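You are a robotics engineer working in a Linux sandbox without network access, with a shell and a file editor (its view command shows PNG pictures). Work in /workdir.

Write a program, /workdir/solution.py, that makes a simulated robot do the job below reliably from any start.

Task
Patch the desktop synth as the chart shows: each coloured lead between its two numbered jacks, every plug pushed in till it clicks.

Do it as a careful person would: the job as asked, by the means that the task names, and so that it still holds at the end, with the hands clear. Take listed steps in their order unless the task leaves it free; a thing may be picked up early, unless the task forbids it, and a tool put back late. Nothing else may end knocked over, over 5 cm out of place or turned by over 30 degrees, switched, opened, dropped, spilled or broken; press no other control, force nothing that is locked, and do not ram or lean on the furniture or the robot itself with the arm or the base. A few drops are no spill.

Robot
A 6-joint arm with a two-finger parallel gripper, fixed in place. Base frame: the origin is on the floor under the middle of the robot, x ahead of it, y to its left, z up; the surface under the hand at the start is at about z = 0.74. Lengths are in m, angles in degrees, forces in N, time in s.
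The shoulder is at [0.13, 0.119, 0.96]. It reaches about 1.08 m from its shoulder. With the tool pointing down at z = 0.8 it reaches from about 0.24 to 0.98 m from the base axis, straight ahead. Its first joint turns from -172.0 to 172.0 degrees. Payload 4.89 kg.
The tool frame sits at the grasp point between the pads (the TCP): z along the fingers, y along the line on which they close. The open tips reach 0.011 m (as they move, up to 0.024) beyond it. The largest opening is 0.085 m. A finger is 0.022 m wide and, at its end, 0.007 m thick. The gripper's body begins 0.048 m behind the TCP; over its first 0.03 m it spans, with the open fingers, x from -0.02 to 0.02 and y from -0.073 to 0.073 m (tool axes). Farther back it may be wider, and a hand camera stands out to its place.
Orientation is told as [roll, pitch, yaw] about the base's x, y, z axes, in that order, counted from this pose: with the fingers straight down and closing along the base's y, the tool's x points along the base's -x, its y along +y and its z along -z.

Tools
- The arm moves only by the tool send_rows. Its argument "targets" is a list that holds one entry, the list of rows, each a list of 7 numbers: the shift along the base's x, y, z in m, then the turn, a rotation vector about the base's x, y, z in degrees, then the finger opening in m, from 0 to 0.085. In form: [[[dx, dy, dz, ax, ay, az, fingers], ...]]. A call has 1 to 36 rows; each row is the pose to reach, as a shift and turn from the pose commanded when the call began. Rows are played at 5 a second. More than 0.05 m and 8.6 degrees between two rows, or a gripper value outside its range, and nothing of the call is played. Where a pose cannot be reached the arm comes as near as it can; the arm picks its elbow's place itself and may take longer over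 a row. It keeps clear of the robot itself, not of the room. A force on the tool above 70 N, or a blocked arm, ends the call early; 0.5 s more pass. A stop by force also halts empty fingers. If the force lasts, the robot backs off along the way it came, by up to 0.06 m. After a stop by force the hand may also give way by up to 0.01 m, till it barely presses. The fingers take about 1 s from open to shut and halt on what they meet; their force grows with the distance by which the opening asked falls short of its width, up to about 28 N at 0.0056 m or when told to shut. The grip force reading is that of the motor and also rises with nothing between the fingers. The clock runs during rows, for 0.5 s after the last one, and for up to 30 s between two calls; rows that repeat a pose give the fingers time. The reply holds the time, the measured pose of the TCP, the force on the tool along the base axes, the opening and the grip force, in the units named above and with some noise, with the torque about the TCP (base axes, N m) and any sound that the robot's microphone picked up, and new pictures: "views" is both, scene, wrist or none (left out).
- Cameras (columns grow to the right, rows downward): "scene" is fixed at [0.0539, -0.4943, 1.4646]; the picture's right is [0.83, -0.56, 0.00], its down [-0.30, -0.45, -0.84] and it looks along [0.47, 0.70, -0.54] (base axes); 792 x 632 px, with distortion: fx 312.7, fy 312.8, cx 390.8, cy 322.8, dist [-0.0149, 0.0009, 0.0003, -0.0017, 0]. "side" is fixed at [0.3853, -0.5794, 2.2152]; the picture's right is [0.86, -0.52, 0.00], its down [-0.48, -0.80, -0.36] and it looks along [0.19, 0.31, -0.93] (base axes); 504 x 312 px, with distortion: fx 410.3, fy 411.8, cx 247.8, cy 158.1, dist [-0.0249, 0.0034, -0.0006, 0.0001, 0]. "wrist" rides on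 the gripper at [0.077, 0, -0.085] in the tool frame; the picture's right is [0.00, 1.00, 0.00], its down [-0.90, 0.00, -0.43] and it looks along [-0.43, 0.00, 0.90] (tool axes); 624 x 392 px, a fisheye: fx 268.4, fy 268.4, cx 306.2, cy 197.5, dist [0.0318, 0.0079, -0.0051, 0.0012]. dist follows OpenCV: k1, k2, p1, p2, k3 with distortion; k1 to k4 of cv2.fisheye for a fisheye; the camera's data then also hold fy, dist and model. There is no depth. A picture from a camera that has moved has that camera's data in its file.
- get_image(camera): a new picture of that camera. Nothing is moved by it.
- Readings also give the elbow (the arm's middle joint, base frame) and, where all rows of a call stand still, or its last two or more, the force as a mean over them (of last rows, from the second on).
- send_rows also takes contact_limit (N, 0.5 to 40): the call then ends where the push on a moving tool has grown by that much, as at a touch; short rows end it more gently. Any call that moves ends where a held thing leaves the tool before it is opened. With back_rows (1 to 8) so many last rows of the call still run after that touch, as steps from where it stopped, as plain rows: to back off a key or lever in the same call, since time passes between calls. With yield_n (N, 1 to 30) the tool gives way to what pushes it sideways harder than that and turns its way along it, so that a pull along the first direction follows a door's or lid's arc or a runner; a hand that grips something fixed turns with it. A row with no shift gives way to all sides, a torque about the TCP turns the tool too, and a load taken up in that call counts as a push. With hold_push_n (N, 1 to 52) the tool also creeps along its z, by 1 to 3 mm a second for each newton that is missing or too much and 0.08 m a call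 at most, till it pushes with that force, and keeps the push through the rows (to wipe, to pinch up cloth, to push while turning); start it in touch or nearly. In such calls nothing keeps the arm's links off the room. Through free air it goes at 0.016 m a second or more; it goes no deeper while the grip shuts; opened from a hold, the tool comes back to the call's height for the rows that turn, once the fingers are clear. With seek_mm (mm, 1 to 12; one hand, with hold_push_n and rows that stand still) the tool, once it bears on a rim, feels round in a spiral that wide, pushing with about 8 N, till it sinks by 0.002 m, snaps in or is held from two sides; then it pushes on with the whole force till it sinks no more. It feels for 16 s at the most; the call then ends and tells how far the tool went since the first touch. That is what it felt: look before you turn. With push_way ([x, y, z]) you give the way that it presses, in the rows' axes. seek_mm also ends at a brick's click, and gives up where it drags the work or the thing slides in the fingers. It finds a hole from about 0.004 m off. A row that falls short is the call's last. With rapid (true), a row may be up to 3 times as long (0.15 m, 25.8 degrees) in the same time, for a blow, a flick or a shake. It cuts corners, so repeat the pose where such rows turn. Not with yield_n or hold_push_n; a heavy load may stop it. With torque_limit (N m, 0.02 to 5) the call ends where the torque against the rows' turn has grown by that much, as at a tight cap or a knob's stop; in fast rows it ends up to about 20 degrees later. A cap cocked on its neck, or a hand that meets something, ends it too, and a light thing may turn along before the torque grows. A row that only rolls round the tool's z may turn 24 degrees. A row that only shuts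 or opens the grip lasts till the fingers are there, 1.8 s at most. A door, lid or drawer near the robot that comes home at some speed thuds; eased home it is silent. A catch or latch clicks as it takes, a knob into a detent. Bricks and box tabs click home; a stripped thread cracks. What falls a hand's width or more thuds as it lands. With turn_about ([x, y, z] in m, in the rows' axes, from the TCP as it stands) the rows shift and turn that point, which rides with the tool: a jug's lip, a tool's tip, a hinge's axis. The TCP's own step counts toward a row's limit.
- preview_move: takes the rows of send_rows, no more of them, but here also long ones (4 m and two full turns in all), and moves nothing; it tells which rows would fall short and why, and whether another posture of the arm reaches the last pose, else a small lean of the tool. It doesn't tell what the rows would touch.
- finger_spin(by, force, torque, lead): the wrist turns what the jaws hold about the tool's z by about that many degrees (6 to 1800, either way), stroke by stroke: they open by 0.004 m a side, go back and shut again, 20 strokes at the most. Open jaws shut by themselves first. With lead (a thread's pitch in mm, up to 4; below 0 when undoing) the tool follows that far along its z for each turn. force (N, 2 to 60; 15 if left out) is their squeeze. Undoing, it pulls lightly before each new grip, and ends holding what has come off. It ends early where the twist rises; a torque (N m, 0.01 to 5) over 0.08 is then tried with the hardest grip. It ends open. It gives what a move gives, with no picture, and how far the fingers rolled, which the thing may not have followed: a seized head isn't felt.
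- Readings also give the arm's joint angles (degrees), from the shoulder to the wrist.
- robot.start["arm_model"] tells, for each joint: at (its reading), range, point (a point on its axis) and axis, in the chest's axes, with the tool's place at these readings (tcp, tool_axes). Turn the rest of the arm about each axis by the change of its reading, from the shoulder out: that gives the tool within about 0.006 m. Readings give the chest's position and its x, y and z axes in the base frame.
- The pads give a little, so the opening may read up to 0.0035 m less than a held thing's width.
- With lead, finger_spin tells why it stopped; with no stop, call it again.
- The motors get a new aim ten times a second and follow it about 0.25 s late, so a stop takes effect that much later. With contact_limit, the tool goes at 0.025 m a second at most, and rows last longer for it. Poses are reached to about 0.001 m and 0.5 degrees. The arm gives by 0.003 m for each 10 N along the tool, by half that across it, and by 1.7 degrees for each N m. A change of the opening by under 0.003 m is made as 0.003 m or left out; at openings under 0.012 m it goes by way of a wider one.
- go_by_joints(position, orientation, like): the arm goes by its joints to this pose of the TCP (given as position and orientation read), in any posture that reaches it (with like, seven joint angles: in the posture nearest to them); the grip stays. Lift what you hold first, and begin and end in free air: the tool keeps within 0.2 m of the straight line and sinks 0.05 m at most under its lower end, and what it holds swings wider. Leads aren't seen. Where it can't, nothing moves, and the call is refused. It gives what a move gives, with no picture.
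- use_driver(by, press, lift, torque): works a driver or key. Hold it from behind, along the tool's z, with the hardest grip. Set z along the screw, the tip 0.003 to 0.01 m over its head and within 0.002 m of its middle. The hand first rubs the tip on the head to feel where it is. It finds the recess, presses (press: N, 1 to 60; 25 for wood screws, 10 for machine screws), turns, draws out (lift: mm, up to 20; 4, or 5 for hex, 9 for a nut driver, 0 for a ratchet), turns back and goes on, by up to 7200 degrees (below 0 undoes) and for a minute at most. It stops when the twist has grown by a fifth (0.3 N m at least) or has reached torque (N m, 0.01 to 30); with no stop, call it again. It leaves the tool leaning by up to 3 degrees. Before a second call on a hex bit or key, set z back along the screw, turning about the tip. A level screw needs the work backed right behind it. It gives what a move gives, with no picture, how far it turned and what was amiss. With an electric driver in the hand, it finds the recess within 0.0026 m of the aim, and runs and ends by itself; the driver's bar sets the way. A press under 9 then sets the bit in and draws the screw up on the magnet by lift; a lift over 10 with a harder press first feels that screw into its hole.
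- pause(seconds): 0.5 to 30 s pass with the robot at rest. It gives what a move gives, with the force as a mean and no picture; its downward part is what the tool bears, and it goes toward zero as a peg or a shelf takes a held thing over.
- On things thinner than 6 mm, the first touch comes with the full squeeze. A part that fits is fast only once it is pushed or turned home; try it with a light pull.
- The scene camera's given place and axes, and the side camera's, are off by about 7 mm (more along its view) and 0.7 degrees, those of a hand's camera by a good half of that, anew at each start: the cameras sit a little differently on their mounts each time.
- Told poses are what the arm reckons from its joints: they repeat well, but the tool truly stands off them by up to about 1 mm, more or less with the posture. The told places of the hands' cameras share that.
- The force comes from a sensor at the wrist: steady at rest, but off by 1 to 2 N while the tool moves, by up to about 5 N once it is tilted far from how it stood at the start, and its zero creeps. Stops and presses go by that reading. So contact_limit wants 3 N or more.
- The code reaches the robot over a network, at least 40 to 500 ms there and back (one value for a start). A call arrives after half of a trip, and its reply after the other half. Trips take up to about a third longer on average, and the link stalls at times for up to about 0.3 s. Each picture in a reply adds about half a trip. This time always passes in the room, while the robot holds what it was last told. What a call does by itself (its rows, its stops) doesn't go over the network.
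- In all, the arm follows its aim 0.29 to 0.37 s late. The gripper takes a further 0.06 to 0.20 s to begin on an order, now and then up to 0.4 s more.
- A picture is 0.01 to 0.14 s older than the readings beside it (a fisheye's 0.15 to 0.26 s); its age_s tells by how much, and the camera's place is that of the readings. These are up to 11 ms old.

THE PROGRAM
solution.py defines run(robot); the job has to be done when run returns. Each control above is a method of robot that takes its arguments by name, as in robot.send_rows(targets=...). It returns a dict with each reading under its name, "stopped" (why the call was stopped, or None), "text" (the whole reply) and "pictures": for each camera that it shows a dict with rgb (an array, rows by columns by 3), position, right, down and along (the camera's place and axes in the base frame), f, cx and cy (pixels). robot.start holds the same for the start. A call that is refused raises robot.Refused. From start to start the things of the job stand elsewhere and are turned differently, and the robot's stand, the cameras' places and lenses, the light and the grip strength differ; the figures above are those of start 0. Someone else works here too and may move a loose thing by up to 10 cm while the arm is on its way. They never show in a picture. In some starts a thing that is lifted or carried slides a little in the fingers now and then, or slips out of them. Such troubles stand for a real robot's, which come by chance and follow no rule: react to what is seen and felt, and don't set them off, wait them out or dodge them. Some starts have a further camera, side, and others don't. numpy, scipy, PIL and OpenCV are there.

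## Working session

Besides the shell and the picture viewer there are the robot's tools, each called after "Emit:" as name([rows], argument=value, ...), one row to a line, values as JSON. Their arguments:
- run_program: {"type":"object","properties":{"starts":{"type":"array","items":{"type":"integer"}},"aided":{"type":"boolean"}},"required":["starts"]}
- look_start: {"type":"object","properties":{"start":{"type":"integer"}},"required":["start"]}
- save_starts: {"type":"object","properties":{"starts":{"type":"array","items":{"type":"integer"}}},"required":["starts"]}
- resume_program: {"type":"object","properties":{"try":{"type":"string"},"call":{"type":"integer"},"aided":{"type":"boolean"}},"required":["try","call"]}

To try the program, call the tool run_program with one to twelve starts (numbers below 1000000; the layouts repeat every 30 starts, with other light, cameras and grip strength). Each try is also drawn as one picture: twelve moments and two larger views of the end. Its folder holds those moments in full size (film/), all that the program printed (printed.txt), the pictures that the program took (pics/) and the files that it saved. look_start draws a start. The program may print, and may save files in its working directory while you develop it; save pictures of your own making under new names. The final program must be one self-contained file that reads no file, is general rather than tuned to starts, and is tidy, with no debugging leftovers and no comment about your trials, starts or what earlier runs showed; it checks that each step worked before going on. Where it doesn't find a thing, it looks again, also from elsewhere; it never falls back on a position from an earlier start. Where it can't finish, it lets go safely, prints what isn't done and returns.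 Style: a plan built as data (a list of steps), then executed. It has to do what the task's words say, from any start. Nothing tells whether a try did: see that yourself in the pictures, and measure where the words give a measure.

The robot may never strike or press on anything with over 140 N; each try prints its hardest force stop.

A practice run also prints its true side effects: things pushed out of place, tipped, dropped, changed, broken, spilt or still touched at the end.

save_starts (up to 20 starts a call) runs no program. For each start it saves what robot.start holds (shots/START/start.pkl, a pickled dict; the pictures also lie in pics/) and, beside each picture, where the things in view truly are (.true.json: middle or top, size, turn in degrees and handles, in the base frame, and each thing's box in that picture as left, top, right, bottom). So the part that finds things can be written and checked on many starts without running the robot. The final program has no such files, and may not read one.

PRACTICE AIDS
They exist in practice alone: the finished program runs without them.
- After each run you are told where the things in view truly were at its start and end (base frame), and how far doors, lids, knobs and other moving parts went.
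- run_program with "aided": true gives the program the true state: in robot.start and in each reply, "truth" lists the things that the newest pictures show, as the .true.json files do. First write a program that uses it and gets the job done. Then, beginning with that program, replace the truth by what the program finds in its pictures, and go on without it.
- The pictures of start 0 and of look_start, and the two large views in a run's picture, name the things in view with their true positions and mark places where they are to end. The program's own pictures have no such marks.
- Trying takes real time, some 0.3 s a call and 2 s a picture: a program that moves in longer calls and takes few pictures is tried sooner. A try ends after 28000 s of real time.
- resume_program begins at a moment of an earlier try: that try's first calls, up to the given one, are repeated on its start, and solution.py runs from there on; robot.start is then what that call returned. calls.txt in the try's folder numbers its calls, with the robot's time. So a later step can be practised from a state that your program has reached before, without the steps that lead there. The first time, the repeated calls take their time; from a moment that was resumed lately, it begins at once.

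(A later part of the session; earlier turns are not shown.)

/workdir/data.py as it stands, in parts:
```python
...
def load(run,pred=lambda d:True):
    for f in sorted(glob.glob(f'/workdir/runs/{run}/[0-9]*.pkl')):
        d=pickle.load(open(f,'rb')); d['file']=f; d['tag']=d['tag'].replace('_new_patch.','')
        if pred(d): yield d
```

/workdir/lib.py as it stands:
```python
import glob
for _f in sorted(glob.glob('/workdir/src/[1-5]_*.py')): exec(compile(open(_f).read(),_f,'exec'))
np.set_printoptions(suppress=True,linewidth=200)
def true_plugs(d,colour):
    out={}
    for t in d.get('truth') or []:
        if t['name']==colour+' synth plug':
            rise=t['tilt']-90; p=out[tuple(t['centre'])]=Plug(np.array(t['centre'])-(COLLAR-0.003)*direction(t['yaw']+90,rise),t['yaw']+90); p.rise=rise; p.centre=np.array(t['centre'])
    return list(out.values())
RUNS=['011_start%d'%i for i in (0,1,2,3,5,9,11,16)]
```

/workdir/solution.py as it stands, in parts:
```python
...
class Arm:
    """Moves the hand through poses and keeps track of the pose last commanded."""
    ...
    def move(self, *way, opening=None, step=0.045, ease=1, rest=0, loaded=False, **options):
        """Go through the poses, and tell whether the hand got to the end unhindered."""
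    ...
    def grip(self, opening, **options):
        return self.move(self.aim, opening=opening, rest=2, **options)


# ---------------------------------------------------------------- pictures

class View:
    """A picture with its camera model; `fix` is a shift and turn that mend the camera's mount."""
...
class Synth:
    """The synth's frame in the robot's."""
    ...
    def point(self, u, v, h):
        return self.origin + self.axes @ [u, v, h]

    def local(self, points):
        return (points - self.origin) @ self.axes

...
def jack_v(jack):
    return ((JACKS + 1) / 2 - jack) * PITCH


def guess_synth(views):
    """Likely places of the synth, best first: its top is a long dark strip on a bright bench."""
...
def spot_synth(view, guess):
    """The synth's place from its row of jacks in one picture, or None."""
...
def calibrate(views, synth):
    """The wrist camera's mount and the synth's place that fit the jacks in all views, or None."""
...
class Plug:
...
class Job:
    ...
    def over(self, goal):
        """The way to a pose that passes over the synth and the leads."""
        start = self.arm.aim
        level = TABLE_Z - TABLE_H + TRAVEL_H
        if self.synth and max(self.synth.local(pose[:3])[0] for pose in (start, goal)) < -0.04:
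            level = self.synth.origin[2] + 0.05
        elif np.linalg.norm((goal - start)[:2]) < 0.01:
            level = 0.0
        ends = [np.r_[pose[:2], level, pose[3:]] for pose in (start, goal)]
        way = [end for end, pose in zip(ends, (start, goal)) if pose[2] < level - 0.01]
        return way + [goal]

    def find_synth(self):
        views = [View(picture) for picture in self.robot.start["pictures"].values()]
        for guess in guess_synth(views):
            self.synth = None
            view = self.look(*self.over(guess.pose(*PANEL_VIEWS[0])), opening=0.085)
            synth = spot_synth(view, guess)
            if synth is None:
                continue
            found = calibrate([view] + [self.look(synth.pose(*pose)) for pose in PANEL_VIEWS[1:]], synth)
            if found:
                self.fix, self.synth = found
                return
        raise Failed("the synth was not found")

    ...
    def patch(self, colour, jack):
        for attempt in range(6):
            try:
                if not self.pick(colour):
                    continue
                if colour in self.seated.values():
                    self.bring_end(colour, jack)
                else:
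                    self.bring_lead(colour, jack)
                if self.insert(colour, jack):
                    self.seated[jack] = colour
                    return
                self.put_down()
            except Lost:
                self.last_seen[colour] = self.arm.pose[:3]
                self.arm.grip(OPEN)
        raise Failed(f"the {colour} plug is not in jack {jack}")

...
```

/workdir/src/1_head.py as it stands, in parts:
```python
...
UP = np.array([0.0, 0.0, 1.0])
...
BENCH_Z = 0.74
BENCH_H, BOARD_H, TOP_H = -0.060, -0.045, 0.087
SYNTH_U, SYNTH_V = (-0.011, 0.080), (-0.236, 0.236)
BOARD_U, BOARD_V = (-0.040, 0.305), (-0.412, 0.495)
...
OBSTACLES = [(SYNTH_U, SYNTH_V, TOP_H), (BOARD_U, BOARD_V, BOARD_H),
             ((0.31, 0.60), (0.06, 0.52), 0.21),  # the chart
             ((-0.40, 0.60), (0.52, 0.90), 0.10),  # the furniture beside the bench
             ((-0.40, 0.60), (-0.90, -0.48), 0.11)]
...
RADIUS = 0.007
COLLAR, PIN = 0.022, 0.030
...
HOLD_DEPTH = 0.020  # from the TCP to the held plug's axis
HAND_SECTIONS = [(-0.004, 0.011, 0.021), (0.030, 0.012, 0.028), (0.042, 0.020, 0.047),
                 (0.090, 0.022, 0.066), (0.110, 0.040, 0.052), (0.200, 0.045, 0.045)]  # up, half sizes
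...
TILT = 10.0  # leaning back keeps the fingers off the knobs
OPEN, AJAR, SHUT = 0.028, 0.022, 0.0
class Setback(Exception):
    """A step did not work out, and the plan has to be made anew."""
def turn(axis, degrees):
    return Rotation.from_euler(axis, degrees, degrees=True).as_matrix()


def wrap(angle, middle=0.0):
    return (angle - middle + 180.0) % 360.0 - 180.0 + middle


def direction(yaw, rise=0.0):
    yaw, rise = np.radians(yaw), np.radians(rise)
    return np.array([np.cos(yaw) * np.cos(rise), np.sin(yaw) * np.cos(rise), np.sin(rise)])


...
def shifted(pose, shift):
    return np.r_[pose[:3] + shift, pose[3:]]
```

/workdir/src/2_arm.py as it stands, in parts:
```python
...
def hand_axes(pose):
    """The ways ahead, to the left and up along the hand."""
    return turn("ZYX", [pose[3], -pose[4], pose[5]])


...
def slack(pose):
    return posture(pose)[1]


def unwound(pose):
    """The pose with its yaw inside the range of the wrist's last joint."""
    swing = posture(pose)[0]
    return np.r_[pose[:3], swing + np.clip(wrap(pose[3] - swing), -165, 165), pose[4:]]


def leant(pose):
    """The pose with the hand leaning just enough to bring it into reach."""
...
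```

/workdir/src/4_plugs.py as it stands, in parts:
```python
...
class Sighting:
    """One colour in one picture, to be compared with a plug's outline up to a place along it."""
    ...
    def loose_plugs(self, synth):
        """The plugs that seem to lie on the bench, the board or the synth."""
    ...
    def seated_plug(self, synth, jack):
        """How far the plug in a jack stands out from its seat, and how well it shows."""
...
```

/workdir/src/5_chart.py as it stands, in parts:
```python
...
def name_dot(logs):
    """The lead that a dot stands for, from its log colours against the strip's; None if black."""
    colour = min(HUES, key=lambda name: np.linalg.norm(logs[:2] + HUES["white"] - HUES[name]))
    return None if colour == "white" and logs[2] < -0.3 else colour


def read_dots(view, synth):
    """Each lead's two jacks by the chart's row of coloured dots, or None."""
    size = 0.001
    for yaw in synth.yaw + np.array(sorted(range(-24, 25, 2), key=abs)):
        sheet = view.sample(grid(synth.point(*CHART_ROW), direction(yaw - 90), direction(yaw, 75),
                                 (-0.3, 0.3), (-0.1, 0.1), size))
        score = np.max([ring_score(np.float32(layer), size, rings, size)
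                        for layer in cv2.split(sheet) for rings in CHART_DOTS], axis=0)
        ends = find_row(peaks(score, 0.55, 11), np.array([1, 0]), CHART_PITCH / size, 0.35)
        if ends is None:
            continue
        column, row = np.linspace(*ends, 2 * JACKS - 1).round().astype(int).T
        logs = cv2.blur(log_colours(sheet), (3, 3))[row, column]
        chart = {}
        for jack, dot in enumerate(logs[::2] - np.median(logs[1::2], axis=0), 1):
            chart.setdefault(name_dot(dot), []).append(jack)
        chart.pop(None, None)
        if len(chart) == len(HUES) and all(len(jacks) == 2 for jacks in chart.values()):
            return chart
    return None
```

```bash
cd /workdir; cat > src/6_job.py <<'EOF'
# ---------------------------------------------------------------- the steps

PANEL_VIEWS = [(-0.060, 0.0, 0.14, 0, 15, 0), (-0.065, -0.12, 0.07, 22, 18, 15),
               (-0.042, 0.0, 0.05, 0, 10, 0), (-0.056, 0.12, 0.07, -22, 12, -15)]
CHART_VIEWS = [(0.20, 0.28, 0.20, 0, 54), (0.20, 0.20, 0.24, 0, 48), (0.14, 0.34, 0.26, 0, 50)]
LOOKOUTS = [(0.21, 0.36), (0.21, -0.32), (0.21, 0.0), (0.06, 0.38), (0.03, 0.0), (0.06, -0.35),
            (-0.11, 0.33), (-0.11, 0.0), (-0.11, -0.30)]
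HOVERS = [(0, 0, 0.08), (0.02, 0.05, 0.18), (-0.02, -0.05, 0.18)]
GRASPS = sorted(product((10, 13, 16, 20, 25), (0, 4, -4, 8, -8)),
                key=lambda lean: 0.7 * lean[0] + 1.2 * abs(lean[1]))  # tilt, roll
FRONT_H, TRAVEL_H, HANG_H = 0.06, 0.125, 0.36
LANDING_U, LANDING_V = -0.075, 0.30


@dataclass
class Hold:
    """How the hand sits on the plug that it holds."""
    tilt: float = TILT
    above: float = 0.0

    @property
    def ahead(self):
        """A hand that leans far back holds with the pads' heels, so it grips farther forward."""
        return 0.0004 * (self.tilt - TILT)


class Job:
    """What is known of the bench, and the steps that can be taken there."""

    def __init__(self, robot):
        self.arm = Arm(robot)
        self.first_views = [View(picture) for picture in robot.start["pictures"].values()]
        self.fix = np.zeros(6)
        self.synth = None
        self.chart = {}
        self.hold = Hold()
        self.seated = {}  # jack: colour
        self.clicked = set()
        self.astray = set()  # leads whose free plug can't be picked up
        self.expected = {}  # colour: where on the bench its free plug should lie
        self.lookout = LOOKOUTS[0]
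        self.picks = []
        self.layings = Counter()

    # Moving about

    def look(self, *way, **options):
        self.arm.move(*way, rest=2, views="wrist", **options)
        return View(self.arm.reply["pictures"]["wrist"], self.fix)

    def over(self, goal):
        """The way to a pose that passes over the synth and the leads."""
        ends = (self.arm.aim, goal)
        change = np.abs(goal - self.arm.aim)
        if max(change[:2]) < 0.015 and change[3] < 20:
            return [goal]
        level = BENCH_Z - BENCH_H + TRAVEL_H
        if self.synth:
            in_front = all(self.synth.local(end[:3])[0] < -0.06 for end in ends)
            level = self.synth.origin[2] + (FRONT_H if in_front else TRAVEL_H)
        return [np.r_[end[:2], level, end[3:]] for end in ends if end[2] < level - 0.005] + [goal]

    def carry(self, *way, **options):
        arrived = self.arm.move(*way, **options)
        if not self.arm.holds_plug:
            raise Setback("the plug has left the fingers")
        return arrived

    def clearance(self, pose):
        """How far the hand keeps from all that stands higher than its fingertips."""
        points = self.synth.local(pose[:3] + HAND @ hand_axes(pose).T)
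        plugs = [((-0.04, 0), (jack_v(jack) - RADIUS, jack_v(jack) + RADIUS), RADIUS)
                 for jack in self.seated]
        room = [np.linalg.norm(points - points.clip((us[0], vs[0], -1), (us[1], vs[1], h)), axis=1)
                for us, vs, h in OBSTACLES + plugs if h > self.synth.local(pose[:3])[2]]
        return np.min(room)

    def touch_down(self, pose):
        """Lower the fingertips to what lies under a pose, and tell the height of that."""
        arm = self.arm
        arm.move(*self.over(shifted(pose, 0.05 * UP)))
        if arm.move(shifted(pose, 0.007 * UP), step=0.012, contact_limit=8):
            arm.move(shifted(pose, -0.008 * UP), step=0.0015, contact_limit=4)
        touch = arm.pose
        arm.move(np.r_[touch[:2], touch[2] + 0.0005, pose[3:]])
        return touch[2] + min(HAND @ hand_axes(touch)[2])

    def withdraw(self, opening):
        """Open the fingers and draw them up off what they held."""
        self.arm.grip(opening)
        self.arm.move(shifted(self.arm.aim, 0.03 * hand_axes(self.arm.aim)[:, 2]), step=0.015)

    # Getting to know the bench

    def find_synth(self):
        views = list(self.first_views)
        for yaw in (None, -20, -60, -20, 20, 60):
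            if yaw is not None:
                high = np.r_[0.5 * direction(yaw)[:2], BENCH_Z + 0.38, yaw, 0, 0]
                views.append(self.look(*self.over(high)))
            guess, score = guess_synth(views)
            if score > 2.5 and self.measure_synth(guess):
                return
        raise Setback("the synth was not found")

    def measure_synth(self, guess):
        """Fix the synth's place and the camera's mount by the jacks, and the height by touch."""
        views = [self.look(*self.over(guess.pose(*PANEL_VIEWS[0])), opening=0.085)]
        synth = spot_synth(views[0], guess)
        if synth is None:
            return False
        views += [self.look(synth.pose(*pose)) for pose in PANEL_VIEWS[1:]]
        found = calibrate(views, synth)
        if found is None:
            return False
        self.fix, self.synth = found
        self.arm.move(self.synth.pose(-0.09, 0.0, 0.08), opening=OPEN)
        for v in (-0.2, -0.3):
            height = self.touch_down(self.synth.pose(-0.09, v, BENCH_H + RADIUS)) - BENCH_H
            if abs(height - self.synth.origin[2]) < 0.007:
                self.fix, self.synth = calibrate(views, self.synth, height) or found
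                break
        return True

    def read_chart(self):
        for pose in CHART_VIEWS:
            self.chart = read_dots(self.look(*self.over(self.synth.pose(*pose))), self.synth)
            if self.chart:
                return
        raise Setback("the chart could not be read")

    # Picking up a plug

    def grasp_for(self, plug):
        """The best hand pose for picking up a plug and how awkward it is, or None."""
        for rank, (tilt, roll) in enumerate(GRASPS):
            pose = unwound(np.r_[plug.place + Hold(tilt).ahead * plug.axis, plug.yaw, tilt, roll])
            if slack(pose) > 0.009 and self.clearance(pose) > 0.004:
                return pose, rank
        return None

    def plugs_in(self, view, colour):
        """The loose plugs of a colour in a picture that the hand can take."""
        barrels = [self.synth.point(-0.014, jack_v(jack), 0) for jack in self.seated]

        def in_a_jack(plug):
            ray = plug.place + RADIUS * plug.axis - view.place
            return any(np.linalg.norm(np.cross(barrel - view.place, ray)) < 0.016 * np.linalg.norm(ray)
                       for barrel in barrels)

        return [plug for plug in Sighting(view, colour).loose_plugs(self.synth)
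                if plug.match > 0.75 and not in_a_jack(plug) and self.grasp_for(plug)]

    def search(self, colour, side):
        """Look over the bench for a plug; best is the one away from the side for the other."""
        def cost(plug):
            tried = sum(np.linalg.norm(plug.place - place) < 0.01 for place in self.picks)
            return (self.grasp_for(plug)[1] + 20 * tried + 30 * max(0.9 - plug.match, 0)
                    + 50 * side * plug.place @ self.synth.left)

        first = self.expected.pop(colour, self.lookout)
        others = sorted(set(LOOKOUTS) - {first}, key=lambda spot: np.hypot(*np.subtract(spot, first)))
        if first == self.lookout:
            others.sort(key=lambda spot: spot not in LOOKOUTS[:2])
        for u, v in [first] + others:
            pose = self.synth.pose(min(u + 0.04, 0.25), np.clip(v, -0.36, 0.40), TRAVEL_H, 0, 0)
            plugs = self.plugs_in(self.look(*self.over(pose), opening=OPEN), colour)
            if plugs:
                if (u, v) in LOOKOUTS[:2]:
                    self.lookout = (u, v)
                return min(plugs, key=cost)
        self.astray.add(colour)
        raise Setback(f"no {colour} plug lies where it can be picked up")

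    def look_closer(self, colour, plug):
        """See a plug anew from just above it."""
        grasp, _ = self.grasp_for(plug)
        for shift in HOVERS:
            view = self.look(*self.over(shifted(grasp, turn("z", plug.yaw) @ shift)))
            for seen in self.plugs_in(view, colour):
                if np.linalg.norm(seen.place - plug.place) < 0.02:
                    return seen
        self.picks.append(plug.place)
        raise Setback(f"the {colour} plug is no longer where it was")

    def pick(self, colour, side=0):
        plug = self.look_closer(colour, self.search(colour, side))
        self.expected[colour] = tuple(self.synth.local(plug.place)[:2])
        self.picks.append(plug.place)
        if sum(np.linalg.norm(plug.place - place) < 0.02 for place in self.picks) > 2:
            self.astray.add(colour)
        grasp, _ = self.grasp_for(plug)
        rise = self.touch_down(grasp) + RADIUS - plug.place[2]
        if rise > 0.012:
            raise Setback(f"something is in the way of the {colour} plug")
        self.arm.grip(SHUT)
        if not self.arm.holds_plug:
            self.withdraw(OPEN)
            raise Setback(f"the fingers missed the {colour} plug")
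        self.hold = Hold(grasp[4], self.arm.pose[2] - plug.place[2] - np.clip(rise, -0.002, 0.002))
        self.carry(shifted(self.arm.aim, 0.025 * UP), step=0.015)

    # Bringing a lead to the panel

    def best_way(self, colour, taken):
        """The jack to begin with, and the side of it on which the other plug is to be laid."""
        def merit(way):
            jack, side = way
            v = jack_v(jack) + 0.19 * side
            reach = slack(self.synth.pose(-0.10, v, BENCH_H + RADIUS, 60 * side))
            crowded = any(abs(jack_v(other) - v) < 0.07 for other in taken)
            crossed = (jack == min(self.chart[colour])) == (side > 0)
            return (min(reach, 0.035) - 0.05 * crowded - 0.008 * crossed + 0.004 * side
                    - (not -0.31 < v < 0.41) - 0.02 * self.layings[colour, jack, side])

        return max(product(self.chart[colour], (-1, 1)), key=merit)

    def lay_out(self, colour, jack, side):
        """Hang the lead from the hand, and lay its free plug on the bench beside a jack."""
        self.layings[colour, jack, side] += 1
        self.astray.discard(colour)
        synth, tilt, heading = self.synth, self.hold.tilt, -60 * side
        u, v, _ = synth.local(self.arm.aim[:3])
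        height = HANG_H
        if u > BOARD_U[0] and abs(v) < SYNTH_V[1]:
            height += 0.09
        elif u > BOARD_U[0]:
            v = np.sign(v) * np.clip(abs(v), 0.30, 0.43)
        land = jack_v(jack) + side * (LANDING_V - 0.06)
        self.carry(synth.pose(max(u - 0.12, LANDING_U), v, height, 0, tilt), step=0.03, ease=5)
        self.carry(synth.pose(LANDING_U, v, height, heading / 2, tilt),
                   synth.pose(LANDING_U, land, HANG_H, heading, tilt), ease=5)
        self.carry(synth.pose(LANDING_U, land, 0.29, heading, tilt), step=0.02, ease=2)
        self.carry(synth.pose(LANDING_U, land - side * 0.02, 0.24, heading, tilt), step=0.007)
        arc = [synth.pose(LANDING_U, land - side * (LANDING_V - 0.06) * np.sin(angle),
                          FRONT_H + 0.185 * np.cos(angle), heading, tilt)
               for angle in np.radians([25, 45, 65, 90])]
        self.carry(*arc, step=0.025, ease=3)
        self.expected[colour] = (-0.11, jack_v(jack) + 0.19 * side)

    # Plugging in

    def seat_pose(self, jack):
        """The hand's pose with the held plug home in a jack, rolled as far as the reach asks."""
        poses = [self.synth.pose(self.hold.ahead - COLLAR, jack_v(jack), self.hold.above,
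                                 0, self.hold.tilt, roll) for roll in range(-24, 25, 3)]
        return max(poses, key=lambda pose: min(slack(self.backed(pose, 0.055)), 0.012)
                   - 1e-5 * abs(pose[5]))

    def backed(self, pose, length):
        return shifted(pose, -length * self.synth.inward)

    def short_of(self, seat):
        return (seat - self.arm.pose)[:3] @ self.synth.inward

    def insert(self, colour, jack):
        seat = self.seat_pose(jack)
        self.carry(*self.over(shifted(self.backed(seat, PIN + 0.025), 0.04 * UP)), step=0.03)
        for miss in (0, -0.006, 0.006):
            if self.find_hole(shifted(seat, miss * UP)):
                break
        else:
            raise Setback(f"the {colour} plug does not find jack {jack}")
        self.seated[jack] = colour
        self.push_home(jack, self.in_line(seat))

    def find_hole(self, seat):
        """Bring the pin to the panel and feel for the hole; tell whether it has gone in."""
        self.carry(shifted(self.backed(seat, PIN + 0.016), 0.008 * UP),
                   self.backed(seat, PIN + 0.009), step=0.015, rest=2)
        if self.carry(self.backed(seat, PIN - 0.013), step=0.0015, contact_limit=9):
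            return True
        self.carry(self.backed(np.r_[self.arm.aim[:3], seat[3:]], 0.002))
        self.carry(self.arm.aim, rest=5, hold_push_n=8, seek_mm=4, push_way=list(self.synth.inward))
        if self.short_of(seat) < PIN - 0.009:
            return True
        self.carry(self.backed(self.arm.aim, 0.012), step=0.006)
        return False

    def in_line(self, seat):
        """The seat's pose, moved in line with the hole that the pin has found."""
        pose, inward = self.arm.pose, self.synth.inward
        axis = hand_axes(pose) @ hand_axes(seat).T @ inward
        miss = pose[:3] + (self.short_of(seat) + COLLAR) * axis - seat[:3]
        return shifted(seat, miss - (miss @ inward) * inward)

    def push_home(self, jack, seat):
        """Push the held plug till it clicks or will go no farther, and let go of it."""
        arm, clicks, goal = self.arm, self.arm.clicks, self.backed(seat, -0.004)
        for _ in range(3):
            free = self.carry(goal, step=0.0025, rest=1, contact_limit=30)
            if arm.clicks > clicks:
                self.clicked.add(jack)
            if jack in self.clicked or not free:
                break
            goal = self.backed(goal, -0.004 - self.short_of(seat))
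        arm.move(self.backed(arm.aim, (arm.aim - arm.pose)[:3] @ self.synth.inward))
        self.withdraw(AJAR)

    def inspect(self, colour, jack):
        """How far a plug stands out from its seat, or None if the jack has no such plug."""
        for aside in (0, 0.05, -0.05):
            view = self.look(*self.over(self.synth.pose(0.017, jack_v(jack) + aside, TRAVEL_H, 0, 0)))
            gap, match = Sighting(view, colour, front=0.008).seated_plug(self.synth, jack)
            if match > 0.7:
                return gap
        return None

    def regrip(self, colour, jack, gap):
        """Take hold of a plug that sticks in its jack, and tell the hand's pose with it home."""
        self.hold = Hold()
        seat = self.seat_pose(jack)
        pose = self.backed(seat, max(gap, 0) + 0.001)
        self.arm.move(*self.over(shifted(pose, 0.04 * hand_axes(pose)[:, 2])), opening=AJAR, rest=2)
        if self.arm.move(pose, step=0.012, rest=1, contact_limit=8):
            self.arm.grip(SHUT)
        if not self.arm.holds_plug:
            self.withdraw(AJAR)
            raise Setback(f"the {colour} plug in jack {jack} could not be gripped")
        return self.backed(seat, 0.001)

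    def confirm(self, colour, jack):
        """See that a plug is home, and push it again as long as it is not."""
        for pushes in range(5):
            gap = self.inspect(colour, jack)
            if gap is None:
                self.forget(jack)
                raise Setback(f"the {colour} plug is not in jack {jack}")
            if gap < 0.002 and (jack in self.clicked or pushes >= 2):
                self.clicked.add(jack)
                return
            self.clicked.discard(jack)
            self.push_home(jack, self.regrip(colour, jack, gap))
        self.unplug(colour, jack)
        raise Setback(f"the {colour} plug does not click in jack {jack}")

    def forget(self, jack):
        self.clicked.discard(jack)
        self.expected[self.seated.pop(jack)] = (-0.11, jack_v(jack))

    def unplug(self, colour, jack):
        seat = self.regrip(colour, jack, self.inspect(colour, jack) or 0)
        self.clicked.discard(jack)
        if not self.carry(self.backed(seat, PIN + 0.02), step=0.003, contact_limit=30):
            self.withdraw(AJAR)
            raise Setback(f"the {colour} plug does not come out of jack {jack}")
        self.forget(jack)
        self.carry(shifted(self.arm.aim, 0.025 * UP), step=0.015)

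    # Letting go

    def let_go(self, colour):
        """Lay what the hand still holds on a free spot before the panel, and open the fingers."""
        u, v, _ = self.synth.local(self.arm.pose[:3])
        if self.arm.holds_something:
            def merit(pose):
                there = self.synth.local(pose[:3])[1]
                free = min([abs(there - jack_v(jack)) for jack in self.seated] + [0.06])
                return min(slack(pose), 0.03) + free - 0.05 * abs(there - v)

            spot = max((self.synth.pose(-0.11, there, BENCH_H + RADIUS, heading, self.hold.tilt)
                        for there in np.clip(v + np.linspace(-0.12, 0.12, 9), -0.36, 0.40)
                        for heading in (0, -50, 50)), key=merit)
            self.touch_down(leant(spot))
            u, v, _ = self.synth.local(spot[:3])
        if self.arm.opening == SHUT:
            self.expected[colour] = (u - 0.03, v)
            self.withdraw(AJAR)

    def stand_clear(self):
        self.arm.move(*self.over(self.synth.pose(-0.05, 0, 0.3)), opening=OPEN)


# ---------------------------------------------------------------- the plan

SETBACKS = 10  # for each lead, before it is left as it is


def lead_steps(job, colour, taken):
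    """The steps that bring a lead from where it is now into its two jacks."""
    jacks = job.chart[colour]
    filled = [jack for jack in jacks if jack in job.seated]
    steps = [(Job.confirm, colour, jack) for jack in filled if jack not in job.clicked]
    if not filled or len(filled) == 1 and colour in job.astray:
        first, side = job.best_way(colour, taken - set(jacks))
        steps = [(Job.unplug, colour, filled[0]) if filled else (Job.pick, colour, side),
                 (Job.lay_out, colour, first, side),
                 (Job.insert, colour, first),
                 (Job.confirm, colour, first)]
        filled = [first]
    for jack in set(jacks) - set(filled):
        steps += [(Job.pick, colour), (Job.insert, colour, jack), (Job.confirm, colour, jack)]
    return steps


def make_plan(job, colours):
    """The steps that are left: these leads in the chart's order, then a check of every plug."""
    plan, taken = [], set(job.seated)
    for colour in colours:
        plan += lead_steps(job, colour, taken)
        taken |= set(job.chart[colour])
    return plan + [(Job.confirm, colour, jack) for colour in colours for jack in job.chart[colour]]


def patch(job):
    """Carry out the plan, and make it anew after each setback."""
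    setbacks = Counter()
    plan = make_plan(job, list(job.chart))
    while plan:
        action, colour, *details = plan.pop(0)
        try:
            action(job, colour, *details)
        except (Setback, job.arm.robot.Refused) as trouble:
            print(f"Setback: {trouble}.")
            setbacks[colour] += 1
            job.let_go(colour)
            plan = make_plan(job, [name for name in job.chart if setbacks[name] < SETBACKS])


def run(robot):
    job = Job(robot)
    try:
        job.find_synth()
        job.read_chart()
        patch(job)
    except (Setback, robot.Refused) as trouble:
        print(f"Not done: {trouble}.")
    if job.synth:
        job.stand_clear()
    for colour, jacks in job.chart.items():
        for jack in set(jacks) - job.clicked:
            print(f"Not done: the {colour} plug is not home in jack {jack}.")
EOF
sed -i 's/            return chart\n    return None/XX/' src/5_chart.py
python3 - <<'EOF'
s=open('/workdir/src/5_chart.py').read()
s=s.replace("    return None\n","    return {}\n").replace("coloured dots, or None.","coloured dots; empty if it can't be read.")
open('/workdir/src/5_chart.py','w').write(s)
s=open('/workdir/src/1_head.py').read()
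s=s.replace("[(-0.004, 0.011, 0.021)","[(-0.0046, 0.011, 0.021)")
open('/workdir/src/1_head.py','w').write(s)
EOF
rm src/9_truth.py
cat > src/9_dev.py <<'EOF'


# ================================================================ development harness
import pickle, traceback, sys, time as _time
class _Proxy:
    def __init__(s, robot):
        s._r = robot; s.start = robot.start; s.Refused = robot.Refused; s.n = 0; s.log = open('log.txt', 'w'); s.job = None; s.colour = None; s.t = 0
        s.note(robot.start)
    def note(s, r):
        by = {}
        for t in r.get('truth') or []:
            by.setdefault(t['name'], {})[tuple(t['centre'])] = t
        s.now = {k: list(v.values()) for k, v in by.items()}
    def say(s, *a): print(*a, file=s.log, flush=True)
    def __getattr__(s, name):
        f = getattr(s._r, name)
        def call(**kw):
            r = f(**kw); s.n += 1
            fr = sys._getframe(1); names = []
            while fr and fr.f_code.co_name not in ('run', 'patch'):
                if fr.f_code.co_name not in ('move', 'carry', '_w', 'look'): names.append(fr.f_code.co_name)
                fr = fr.f_back
            tag = '.'.join(names[::-1])
            s.note(r); j = s.job; sy = j.synth if j else None
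            if 'position' in r:
                s.t = r['t']
                ro = Rotation.from_euler('xyz', r['orientation'], degrees=True); p = r['position'] + HOLD_DEPTH * ro.apply(-UP); e = ro.as_euler('ZYX', degrees=True)
                q = sy.local(p) if sy else p
                held = ''
                for k, ts in s.now.items():
                    for t in ts:
                        if 'plug' in k and np.linalg.norm(t['centre'] - p) < 0.03 and r['width'] < 0.03:
                            rise = t['tilt'] - 90; yaw = t['yaw'] + 90
                            if abs(wrap(yaw - e[0])) > 90: yaw, rise = yaw + 180, -rise
                            hp = np.array(t['centre']) - (COLLAR - 0.003) * direction(yaw, rise)
                            held = f" {k.split()[0]} off {((hp - p) @ turn('z', e[0]) * 1000).round(1)} yaw {wrap(yaw - e[0]):.0f} rise {rise}"
                opts = ','.join(k[:4] for k in kw if k not in ('targets', 'views'))
                s.say(s.n, f"t={r['t']}", tag, opts, (q * 1000).round(1), f"{wrap(e[0] - (sy.yaw if sy else 0)):.1f} {-e[1]:.1f} {e[2]:.1f}", 'F', np.round(r.get('mean force', r['wrist_force']), 1), 'w', r['width'],
                      ('STOP ' + r['stopped'][8:60]) if r['stopped'] else '', 'SHORT' if 'out of reach' in r['text'] else '', ('HEARD ' + str(r['heard'])) if r.get('heard') else '', held, 'PIC' if r.get('pictures') else '')
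            if r.get('pictures'):
                pickle.dump(dict(r, tag=tag, fix=j.fix, synth=(sy.origin, sy.yaw) if sy else None, seated=dict(j.seated), colour=s.colour), open(f'{s.n:03d}.pkl', 'wb'))
            return r
        return call

_run, _init, _P = run, Job.__init__, []
def _new_init(self, robot):
    _init(self, robot); robot.job = self
Job.__init__ = _new_init
def _hook(cls, name, before=None, after=None):
    f = getattr(cls, name)
    def _w(self, *a, **k):
        if before: before(self, *a)
        try: r = f(self, *a, **k)
        except Setback as e:
            if before: _P[0].say('!! SETBACK', e)
            raise
        if after: after(self, r, *a)
        return r
    setattr(cls, name, _w)
def _step(name):
    def b(self, *a):
        if a: _P[0].colour = a[0]
        _P[0].say('=====', name, *a)
    return b
for _n in ('pick', 'lay_out', 'insert', 'confirm', 'unplug', 'let_go'): _hook(Job, _n, _step(_n))
def _loc(sy, p): return f"{(sy.local(p.place) * 1000).round().astype(int)} {wrap(p.yaw - sy.yaw):.0f} m{p.match:.2f}"
def _true(colour):
    sy = _P[0].job.synth
    return [((sy.local(np.array(t['centre'])) * 1000).round().astype(int).tolist(), round(wrap(t['yaw'] + 90 - sy.yaw)), t['tilt'] - 90) for t in _P[0].now.get(colour + ' synth plug', [])]
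_hook(Sighting, 'loose_plugs', after=lambda self, r, sy: _P[0].say('   seen', [_loc(sy, p) for p in r if p.match > 0.6][:5], 'TRUE', _true(_P[0].colour)))
_hook(Sighting, 'seated_plug', after=lambda self, r, sy, jack: _P[0].say('   gap', jack, round(r[0] * 1000, 1), round(r[1], 2), 'TRUE', [t for t in _true(_P[0].colour) if abs(t[0][1] - jack_v(jack) * 1000) < 10]))
_hook(Job, 'look_closer', after=lambda self, r, *a: _P[0].say('   take', _loc(self.synth, r), self.grasp_for(r)[0][4:]))
_hook(Job, 'in_line', after=lambda self, r, seat: _P[0].say('   hole', ((r - seat)[:3] @ self.synth.axes * 1000).round(1), 'above', round(self.hold.above * 1000, 1)))
_hook(Job, 'read_chart', after=lambda self, r: _P[0].say('   chart', self.chart, 'synth', self.synth.origin.round(4), round(self.synth.yaw, 2), 'fix', self.fix.round(4)))
def run(robot):
    np.set_printoptions(suppress=True, linewidth=200)
    p = _Proxy(robot); _P.append(p)
    try:
        _run(p)
    except Exception:
        p.say(traceback.format_exc()); print(traceback.format_exc()[-300:])
    p.say('END', len(p.job.clicked), 't', p.t, 'cpu', round(_time.process_time()))
EOF
cat > build.sh <<'EOF'
#!/bin/bash
cd /workdir
if [ "$1" = final ]; then cat src/[1-6]_*.py > solution.py; else cat src/[1-6]_*.py src/9_dev.py $2 > solution.py; fi
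python3 -m py_compile solution.py && wc -l solution.py
EOF
chmod +x build.sh; ./build.sh
cat > t_plan.py <<'EOF'
from lib import *
exec(open('src/6_job.py').read())
import pickle
F=pickle.load(open('frames.pkl','rb'))
class R:
    start=pickle.load(open('shots/0/start.pkl','rb'))
for i,f in enumerate(F):
    j=Job(R); j.synth=sy=Synth(*f); j.chart={'red':[1,3],'yellow':[4,6],'blue':[5,8],'green':[9,11],'white':[10,13]}
    p=make_plan(j,list(j.chart))
    ways=[s[2:] for s in p if s[0].__name__=='lay_out']
    g=[j.grasp_for(Plug(sy.point(0.235,v,-0.038),sy.yaw)) for v in (0.468,0.428,0.308,-0.264,-0.346)]
    fr=[j.grasp_for(Plug(sy.point(-0.10,jack_v(a)+0.19*b,-0.053),sy.yaw+60*b)) for a,b in ways[:2]]
    f=lambda g:[None if x is None else tuple(x[0][4:].astype(int).tolist()) for x in g]
    print(i,ways,f(g),f(fr),[int(j.seat_pose(k)[5]) for k in (1,3,4,6,8)])
EOF
python3 t_plan.py
```

```text
1137 solution.py
0 [(3, 1), (4, -1), (5, -1), (9, -1), (10, -1)] [None, (10, 0), (10, 0), (10, 0), (10, 0)] [(10, 0), (10, 0)] [0, 0, 0, 0, 0]
1 [(1, -1), (4, -1), (5, -1), (9, -1), (10, -1)] [None, (10, 0), (10, 0), (10, 0), (10, 0)] [(10, 0), (10, 0)] [9, 0, 0, 0, 0]
2 [(1, -1), (4, -1), (5, -1), (9, -1), (10, -1)] [None, (10, 0), (10, 0), (10, 0), (10, 0)] [(10, 0), (10, 0)] [0, 0, 0, 0, 0]
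3 [(3, 1), (4, -1), (5, -1), (9, -1), (10, -1)] [None, (10, 0), (10, 0), (10, 0), (10, 0)] [(10, 0), (10, 0)] [0, 0, 0, 0, 0]
4 [(3, 1), (4, -1), (5, -1), (9, -1), (10, -1)] [None, (10, 0), (10, 0), (10, 0), (10, 0)] [(10, 0), (10, 0)] [0, 0, 0, 0, 0]
5 [(3, 1), (4, -1), (5, -1), (9, -1), (10, -1)] [None, (10, 0), (10, 0), (10, 0), (13, 0)] [(10, 0), (10, 0)] [0, 0, 0, 0, 0]
6 [(3, 1), (4, -1), (5, -1), (9, -1), (10, -1)] [None, (10, 0), (10, 0), (10, 0), (10, 0)] [(10, 0), (10, 0)] [0, 0, 0, 0, 0]
7 [(3, 1), (4, -1), (5, -1), (9, -1), (10, -1)] [None, (10, 0), (10, 0), (10, 0), (10, 0)] [(10, 0), (10, 0)] [0, 0, 0, 0, 0]
8 [(3, 1), (4, -1), (5, -1), (9, -1), (10, -1)] [None, (10, 0), (10, 0), (10, 0), (10, 0)] [(10, 0), (10, 0)] [0, 0, 0, 0, 0]
9 [(1, 1), (4, -1), (5, -1), (9, -1), (10, -1)] [None, (10, 0), (10, 0), (10, 0), (10, 0)] [(10, 0), (10, 0)] [-15, 21, 15, 3, 0]
10 [(1, -1), (4, -1), (5, -1), (9, -1), (10, -1)] [None, (10, 0), (10, 0), (10, 0), (10, 0)] [(10, 0), (10, 0)] [12, 0, 0, 0, 0]
11 [(3, 1), (4, -1), (5, -1), (9, -1), (10, -1)] [None, (10, 0), (10, 0), (10, 0), (10, 0)] [(10, 0), (10, 0)] [0, 0, 0, 0, 0]
12 [(1, -1), (4, -1), (5, -1), (9, -1), (10, -1)] [None, (10, 0), (10, 0), (10, 0), (10, 0)] [(10, 0), (10, 0)] [6, 0, 0, 0, 0]
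13 [(3, 1), (4, -1), (5, -1), (9, -1), (10, -1)] [None, (10, 0), (10, 0), (10, 0), (16, 0)] [(10, 0), (10, 0)] [0, 0, 0, 0, 0]
14 [(3, 1), (4, -1), (5, -1), (9, -1), (10, -1)] [None, (10, 0), (10, 0), (10, 0), (10, 0)] [(10, 0), (10, 0)] [0, 0, 0, 0, 0]
15 [(3, 1), (4, -1), (5, -1), (9, -1), (10, -1)] [None, (10, 0), (10, 0), (10, 0), (10, 0)] [(10, 0), (10, 0)] [0, 0, 0, 0, 0]
16 [(3, 1), (6, -1), (5, -1), (9, -1), (10, -1)] [None, (10, 0), (10, 0), (10, 0), (10, 0)] [(10, 0), (10, 0)] [-6, -24, 18, 6, 0]
17 [(3, 1), (4, -1), (5, -1), (9, -1), (10, -1)] [None, (10, 0), (10, 0), (10, 0), (10, 0)] [(10, 0), (10, 0)] [0, 0, 0, 0, 0]
18 [(1, -1), (4, -1), (5, -1), (9, -1), (10, -1)] [None, (10, 0), (10, 0), (10, 0), (10, 0)] [(10, 0), (10, 0)] [0, 0, 0, 0, 0]
19 [(3, -1), (4, -1), (5, -1), (9, -1), (10, -1)] [None, (10, 0), (10, 0), (10, 0), (10, 0)] [(10, 0), (10, 0)] [18, 6, 0, 0, 0]
20 [(1, -1), (4, -1), (5, -1), (9, -1), (10, -1)] [None, (10, 0), (10, 0), (10, 0), (10, 0)] [(10, 0), (10, 0)] [0, 0, 0, 0, 0]
21 [(3, 1), (4, -1), (5, -1), (9, -1), (10, -1)] [None, (10, 0), (10, 0), (10, 0), (10, 0)] [(10, 0), (10, 0)] [0, 0, 0, 0, 0]
22 [(3, -1), (4, -1), (5, -1), (9, -1), (10, -1)] [None, (10, 0), (10, 0), (10, 0), (10, 0)] [(10, 0), (10, 0)] [21, 9, 3, 0, 0]
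23 [(1, 1), (4, -1), (5, -1), (9, -1), (10, -1)] [None, (10, 0), (10, 0), (10, 0), (10, 0)] [(10, 0), (10, 0)] [-18, 15, 9, 0, 0]
24 [(3, 1), (4, -1), (5, -1), (9, -1), (10, -1)] [None, (10, 0), (10, 0), (10, 0), (10, 0)] [(10, 0), (10, 0)] [0, 0, 0, 0, 0]
25 [(1, -1), (4, -1), (5, -1), (9, -1), (10, -1)] [None, (10, 0), (10, 0), (10, 0), (10, 0)] [(10, 0), (10, 0)] [0, 0, 0, 0, 0]
26 [(3, 1), (4, -1), (5, -1), (9, -1), (10, -1)] [None, (10, 0), (10, 0), (10, 0), (10, 0)] [(10, 0), (10, 0)] [0, 0, 0, 0, 0]
27 [(3, 1), (4, -1), (5, -1), (9, -1), (10, -1)] [None, (10, 0), (10, 0), (10, 0), (10, 0)] [(10, 0), (10, 0)] [0, 0, 0, 0, 0]
28 [(3, 1), (4, -1), (5, -1), (9, -1), (10, -1)] [None, (10, 0), (10, 0), (10, 0), (13, 0)] [(10, 0), (10, 0)] [0, 0, 0, 0, 0]
29 [(1, -1), (4, -1), (5, -1), (9, -1), (10, -1)] [None, (10, 0), (10, 0), (10, 0), (10, 0)] [(10, 0), (10, 0)] [0, 0, 0, 0, 0]
```

```bash
cd /workdir; sed -i 's/min(slack(self.backed(pose, 0.055)), 0.012)/min(slack(self.backed(pose, PIN + 0.016)), 0.01)/' src/6_job.py; ./build.sh
```

```text
1137 solution.py
```

Emit:
run_program(starts=[46,43], aided=true)

```text
start 46: the program ran to its end; ended at 741 s after 347 calls; force stops 0; side effects: none; picture: runs/012_start46/film.png
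truly, at the start (base frame, m): red synth lead middle [0.583, 0.341, 0.758]; red synth plug middle [0.686, 0.362, 0.762], turned -89.0 degrees; red synth plug middle [0.687, 0.322, 0.762], turned -89.0 degrees; yellow synth lead middle [0.584, 0.261, 0.758]; yellow synth plug middle [0.687, 0.282, 0.762], turned -89.0 degrees; yellow synth plug middle [0.688, 0.242, 0.762], turned -89.0 degrees; blue synth lead middle [0.585, 0.182, 0.758]; blue synth plug middle [0.688, 0.202, 0.762], turned -89.0 degrees; blue synth plug middle [0.689, 0.162, 0.762], turned -89.0 degrees; green synth lead middle [0.592, -0.391, 0.758]; green synth plug middle [0.696, -0.37, 0.762], turned -89.0 degrees; green synth plug middle [0.696, -0.41, 0.762], turned -89.0 degrees; white synth lead middle [0.594, -0.473, 0.758]; white synth plug middle [0.697, -0.452, 0.762], turned -89.0 degrees; white synth plug middle [0.697, -0.492, 0.762], turned -89.0 degrees; desktop synth middle [0.473, -0.109, 0.821], turned -89.0 degrees
truly, at the end (base frame, m): red synth lead middle [0.339, 0.053, 0.78]; red synth plug middle [0.434, 0.096, 0.8], turned -89.0 degrees; red synth plug middle [0.424, 0.028, 0.8], turned 83.0 degrees; yellow synth lead middle [0.347, -0.037, 0.773]; yellow synth plug middle [0.434, -0.074, 0.8], turned -90.0 degrees; yellow synth plug middle [0.435, -0.006, 0.8], turned -89.0 degrees; blue synth lead middle [0.34, -0.09, 0.773]; blue synth plug middle [0.435, -0.04, 0.8], turned -89.0 degrees; blue synth plug middle [0.436, -0.142, 0.8], turned -89.0 degrees; green synth lead middle [0.34, -0.209, 0.772]; green synth plug middle [0.436, -0.176, 0.8], turned -90.0 degrees; green synth plug middle [0.437, -0.244, 0.8], turned -90.0 degrees; white synth lead middle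 [0.34, -0.26, 0.774]; white synth plug middle [0.436, -0.21, 0.8], turned -90.0 degrees; white synth plug middle [0.436, -0.312, 0.8], turned -89.0 degrees; desktop synth middle [0.477, -0.108, 0.821], turned -90.0 degrees
truly, parts that move: kitchen scale tare button slides from 0 (shut) to 2 (open) mm: -0 at the start, -0 to -0 on the way, -0 at the end; heated propagator lamp switch turns from 0 (shut) to 48 (open) degrees: -0 at the start, -0 to -0 on the way, -0 at the end
Setback: the red plug does not click in jack 3.

start 43: the program ran to its end; ended at 518 s after 208 calls; force stops 0; side effects: none; picture: runs/012_start43/film.png
truly, at the start (base frame, m): red synth lead middle [0.67, 0.143, 0.758]; red synth plug middle [0.772, 0.166, 0.762], turned -88.0 degrees; red synth plug middle [0.774, 0.126, 0.762], turned -88.0 degrees; yellow synth lead middle [0.672, 0.063, 0.758]; yellow synth plug middle [0.775, 0.086, 0.762], turned -88.0 degrees; yellow synth plug middle [0.776, 0.046, 0.762], turned -88.0 degrees; blue synth lead middle [0.674, -0.016, 0.758]; blue synth plug middle [0.777, 0.006, 0.762], turned -88.0 degrees; blue synth plug middle [0.778, -0.034, 0.762], turned -88.0 degrees; green synth lead middle [0.69, -0.589, 0.758]; green synth plug middle [0.793, -0.566, 0.762], turned -88.0 degrees; green synth plug middle [0.794, -0.606, 0.762], turned -88.0 degrees; white synth lead middle [0.692, -0.671, 0.758]; white synth plug middle [0.795, -0.648, 0.762], turned -88.0 degrees; white synth plug middle [0.796, -0.688, 0.762], turned -88.0 degrees; desktop synth middle [0.567, -0.308, 0.821], turned -88.0 degrees
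truly, at the end (base frame, m): red synth lead middle [0.425, -0.143, 0.772]; red synth plug middle [0.52, -0.105, 0.8], turned -89.0 degrees; red synth plug middle [0.522, -0.173, 0.8], turned -88.0 degrees; yellow synth lead middle [0.428, -0.242, 0.771]; yellow synth plug middle [0.523, -0.207, 0.8], turned -88.0 degrees; yellow synth plug middle [0.525, -0.275, 0.8], turned -88.0 degrees; blue synth lead middle [0.43, -0.294, 0.774]; blue synth plug middle [0.524, -0.241, 0.8], turned -88.0 degrees; blue synth plug middle [0.527, -0.343, 0.8], turned -88.0 degrees; green synth lead middle [0.432, -0.412, 0.772]; green synth plug middle [0.528, -0.377, 0.8], turned -88.0 degrees; green synth plug middle [0.53, -0.445, 0.8], turned -88.0 degrees; white synth lead middle [0.434, -0.462, 0.774]; white synth plug middle [0.529, -0.411, 0.8], turned -89.0 degrees; white synth plug middle [0.532, -0.513, 0.8], turned -88.0 degrees; desktop synth middle [0.567, -0.308, 0.821], turned -88.0 degrees
truly, parts that move: kitchen scale tare button slides from 0 (shut) to 2 (open) mm: -0 at the start, -0 to -0 on the way, -0 at the end; heated propagator warmth selector turns from 0 (shut) to 150 (open) degrees: 0 at the start, 0 to 0 on the way, 0 at the end
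```

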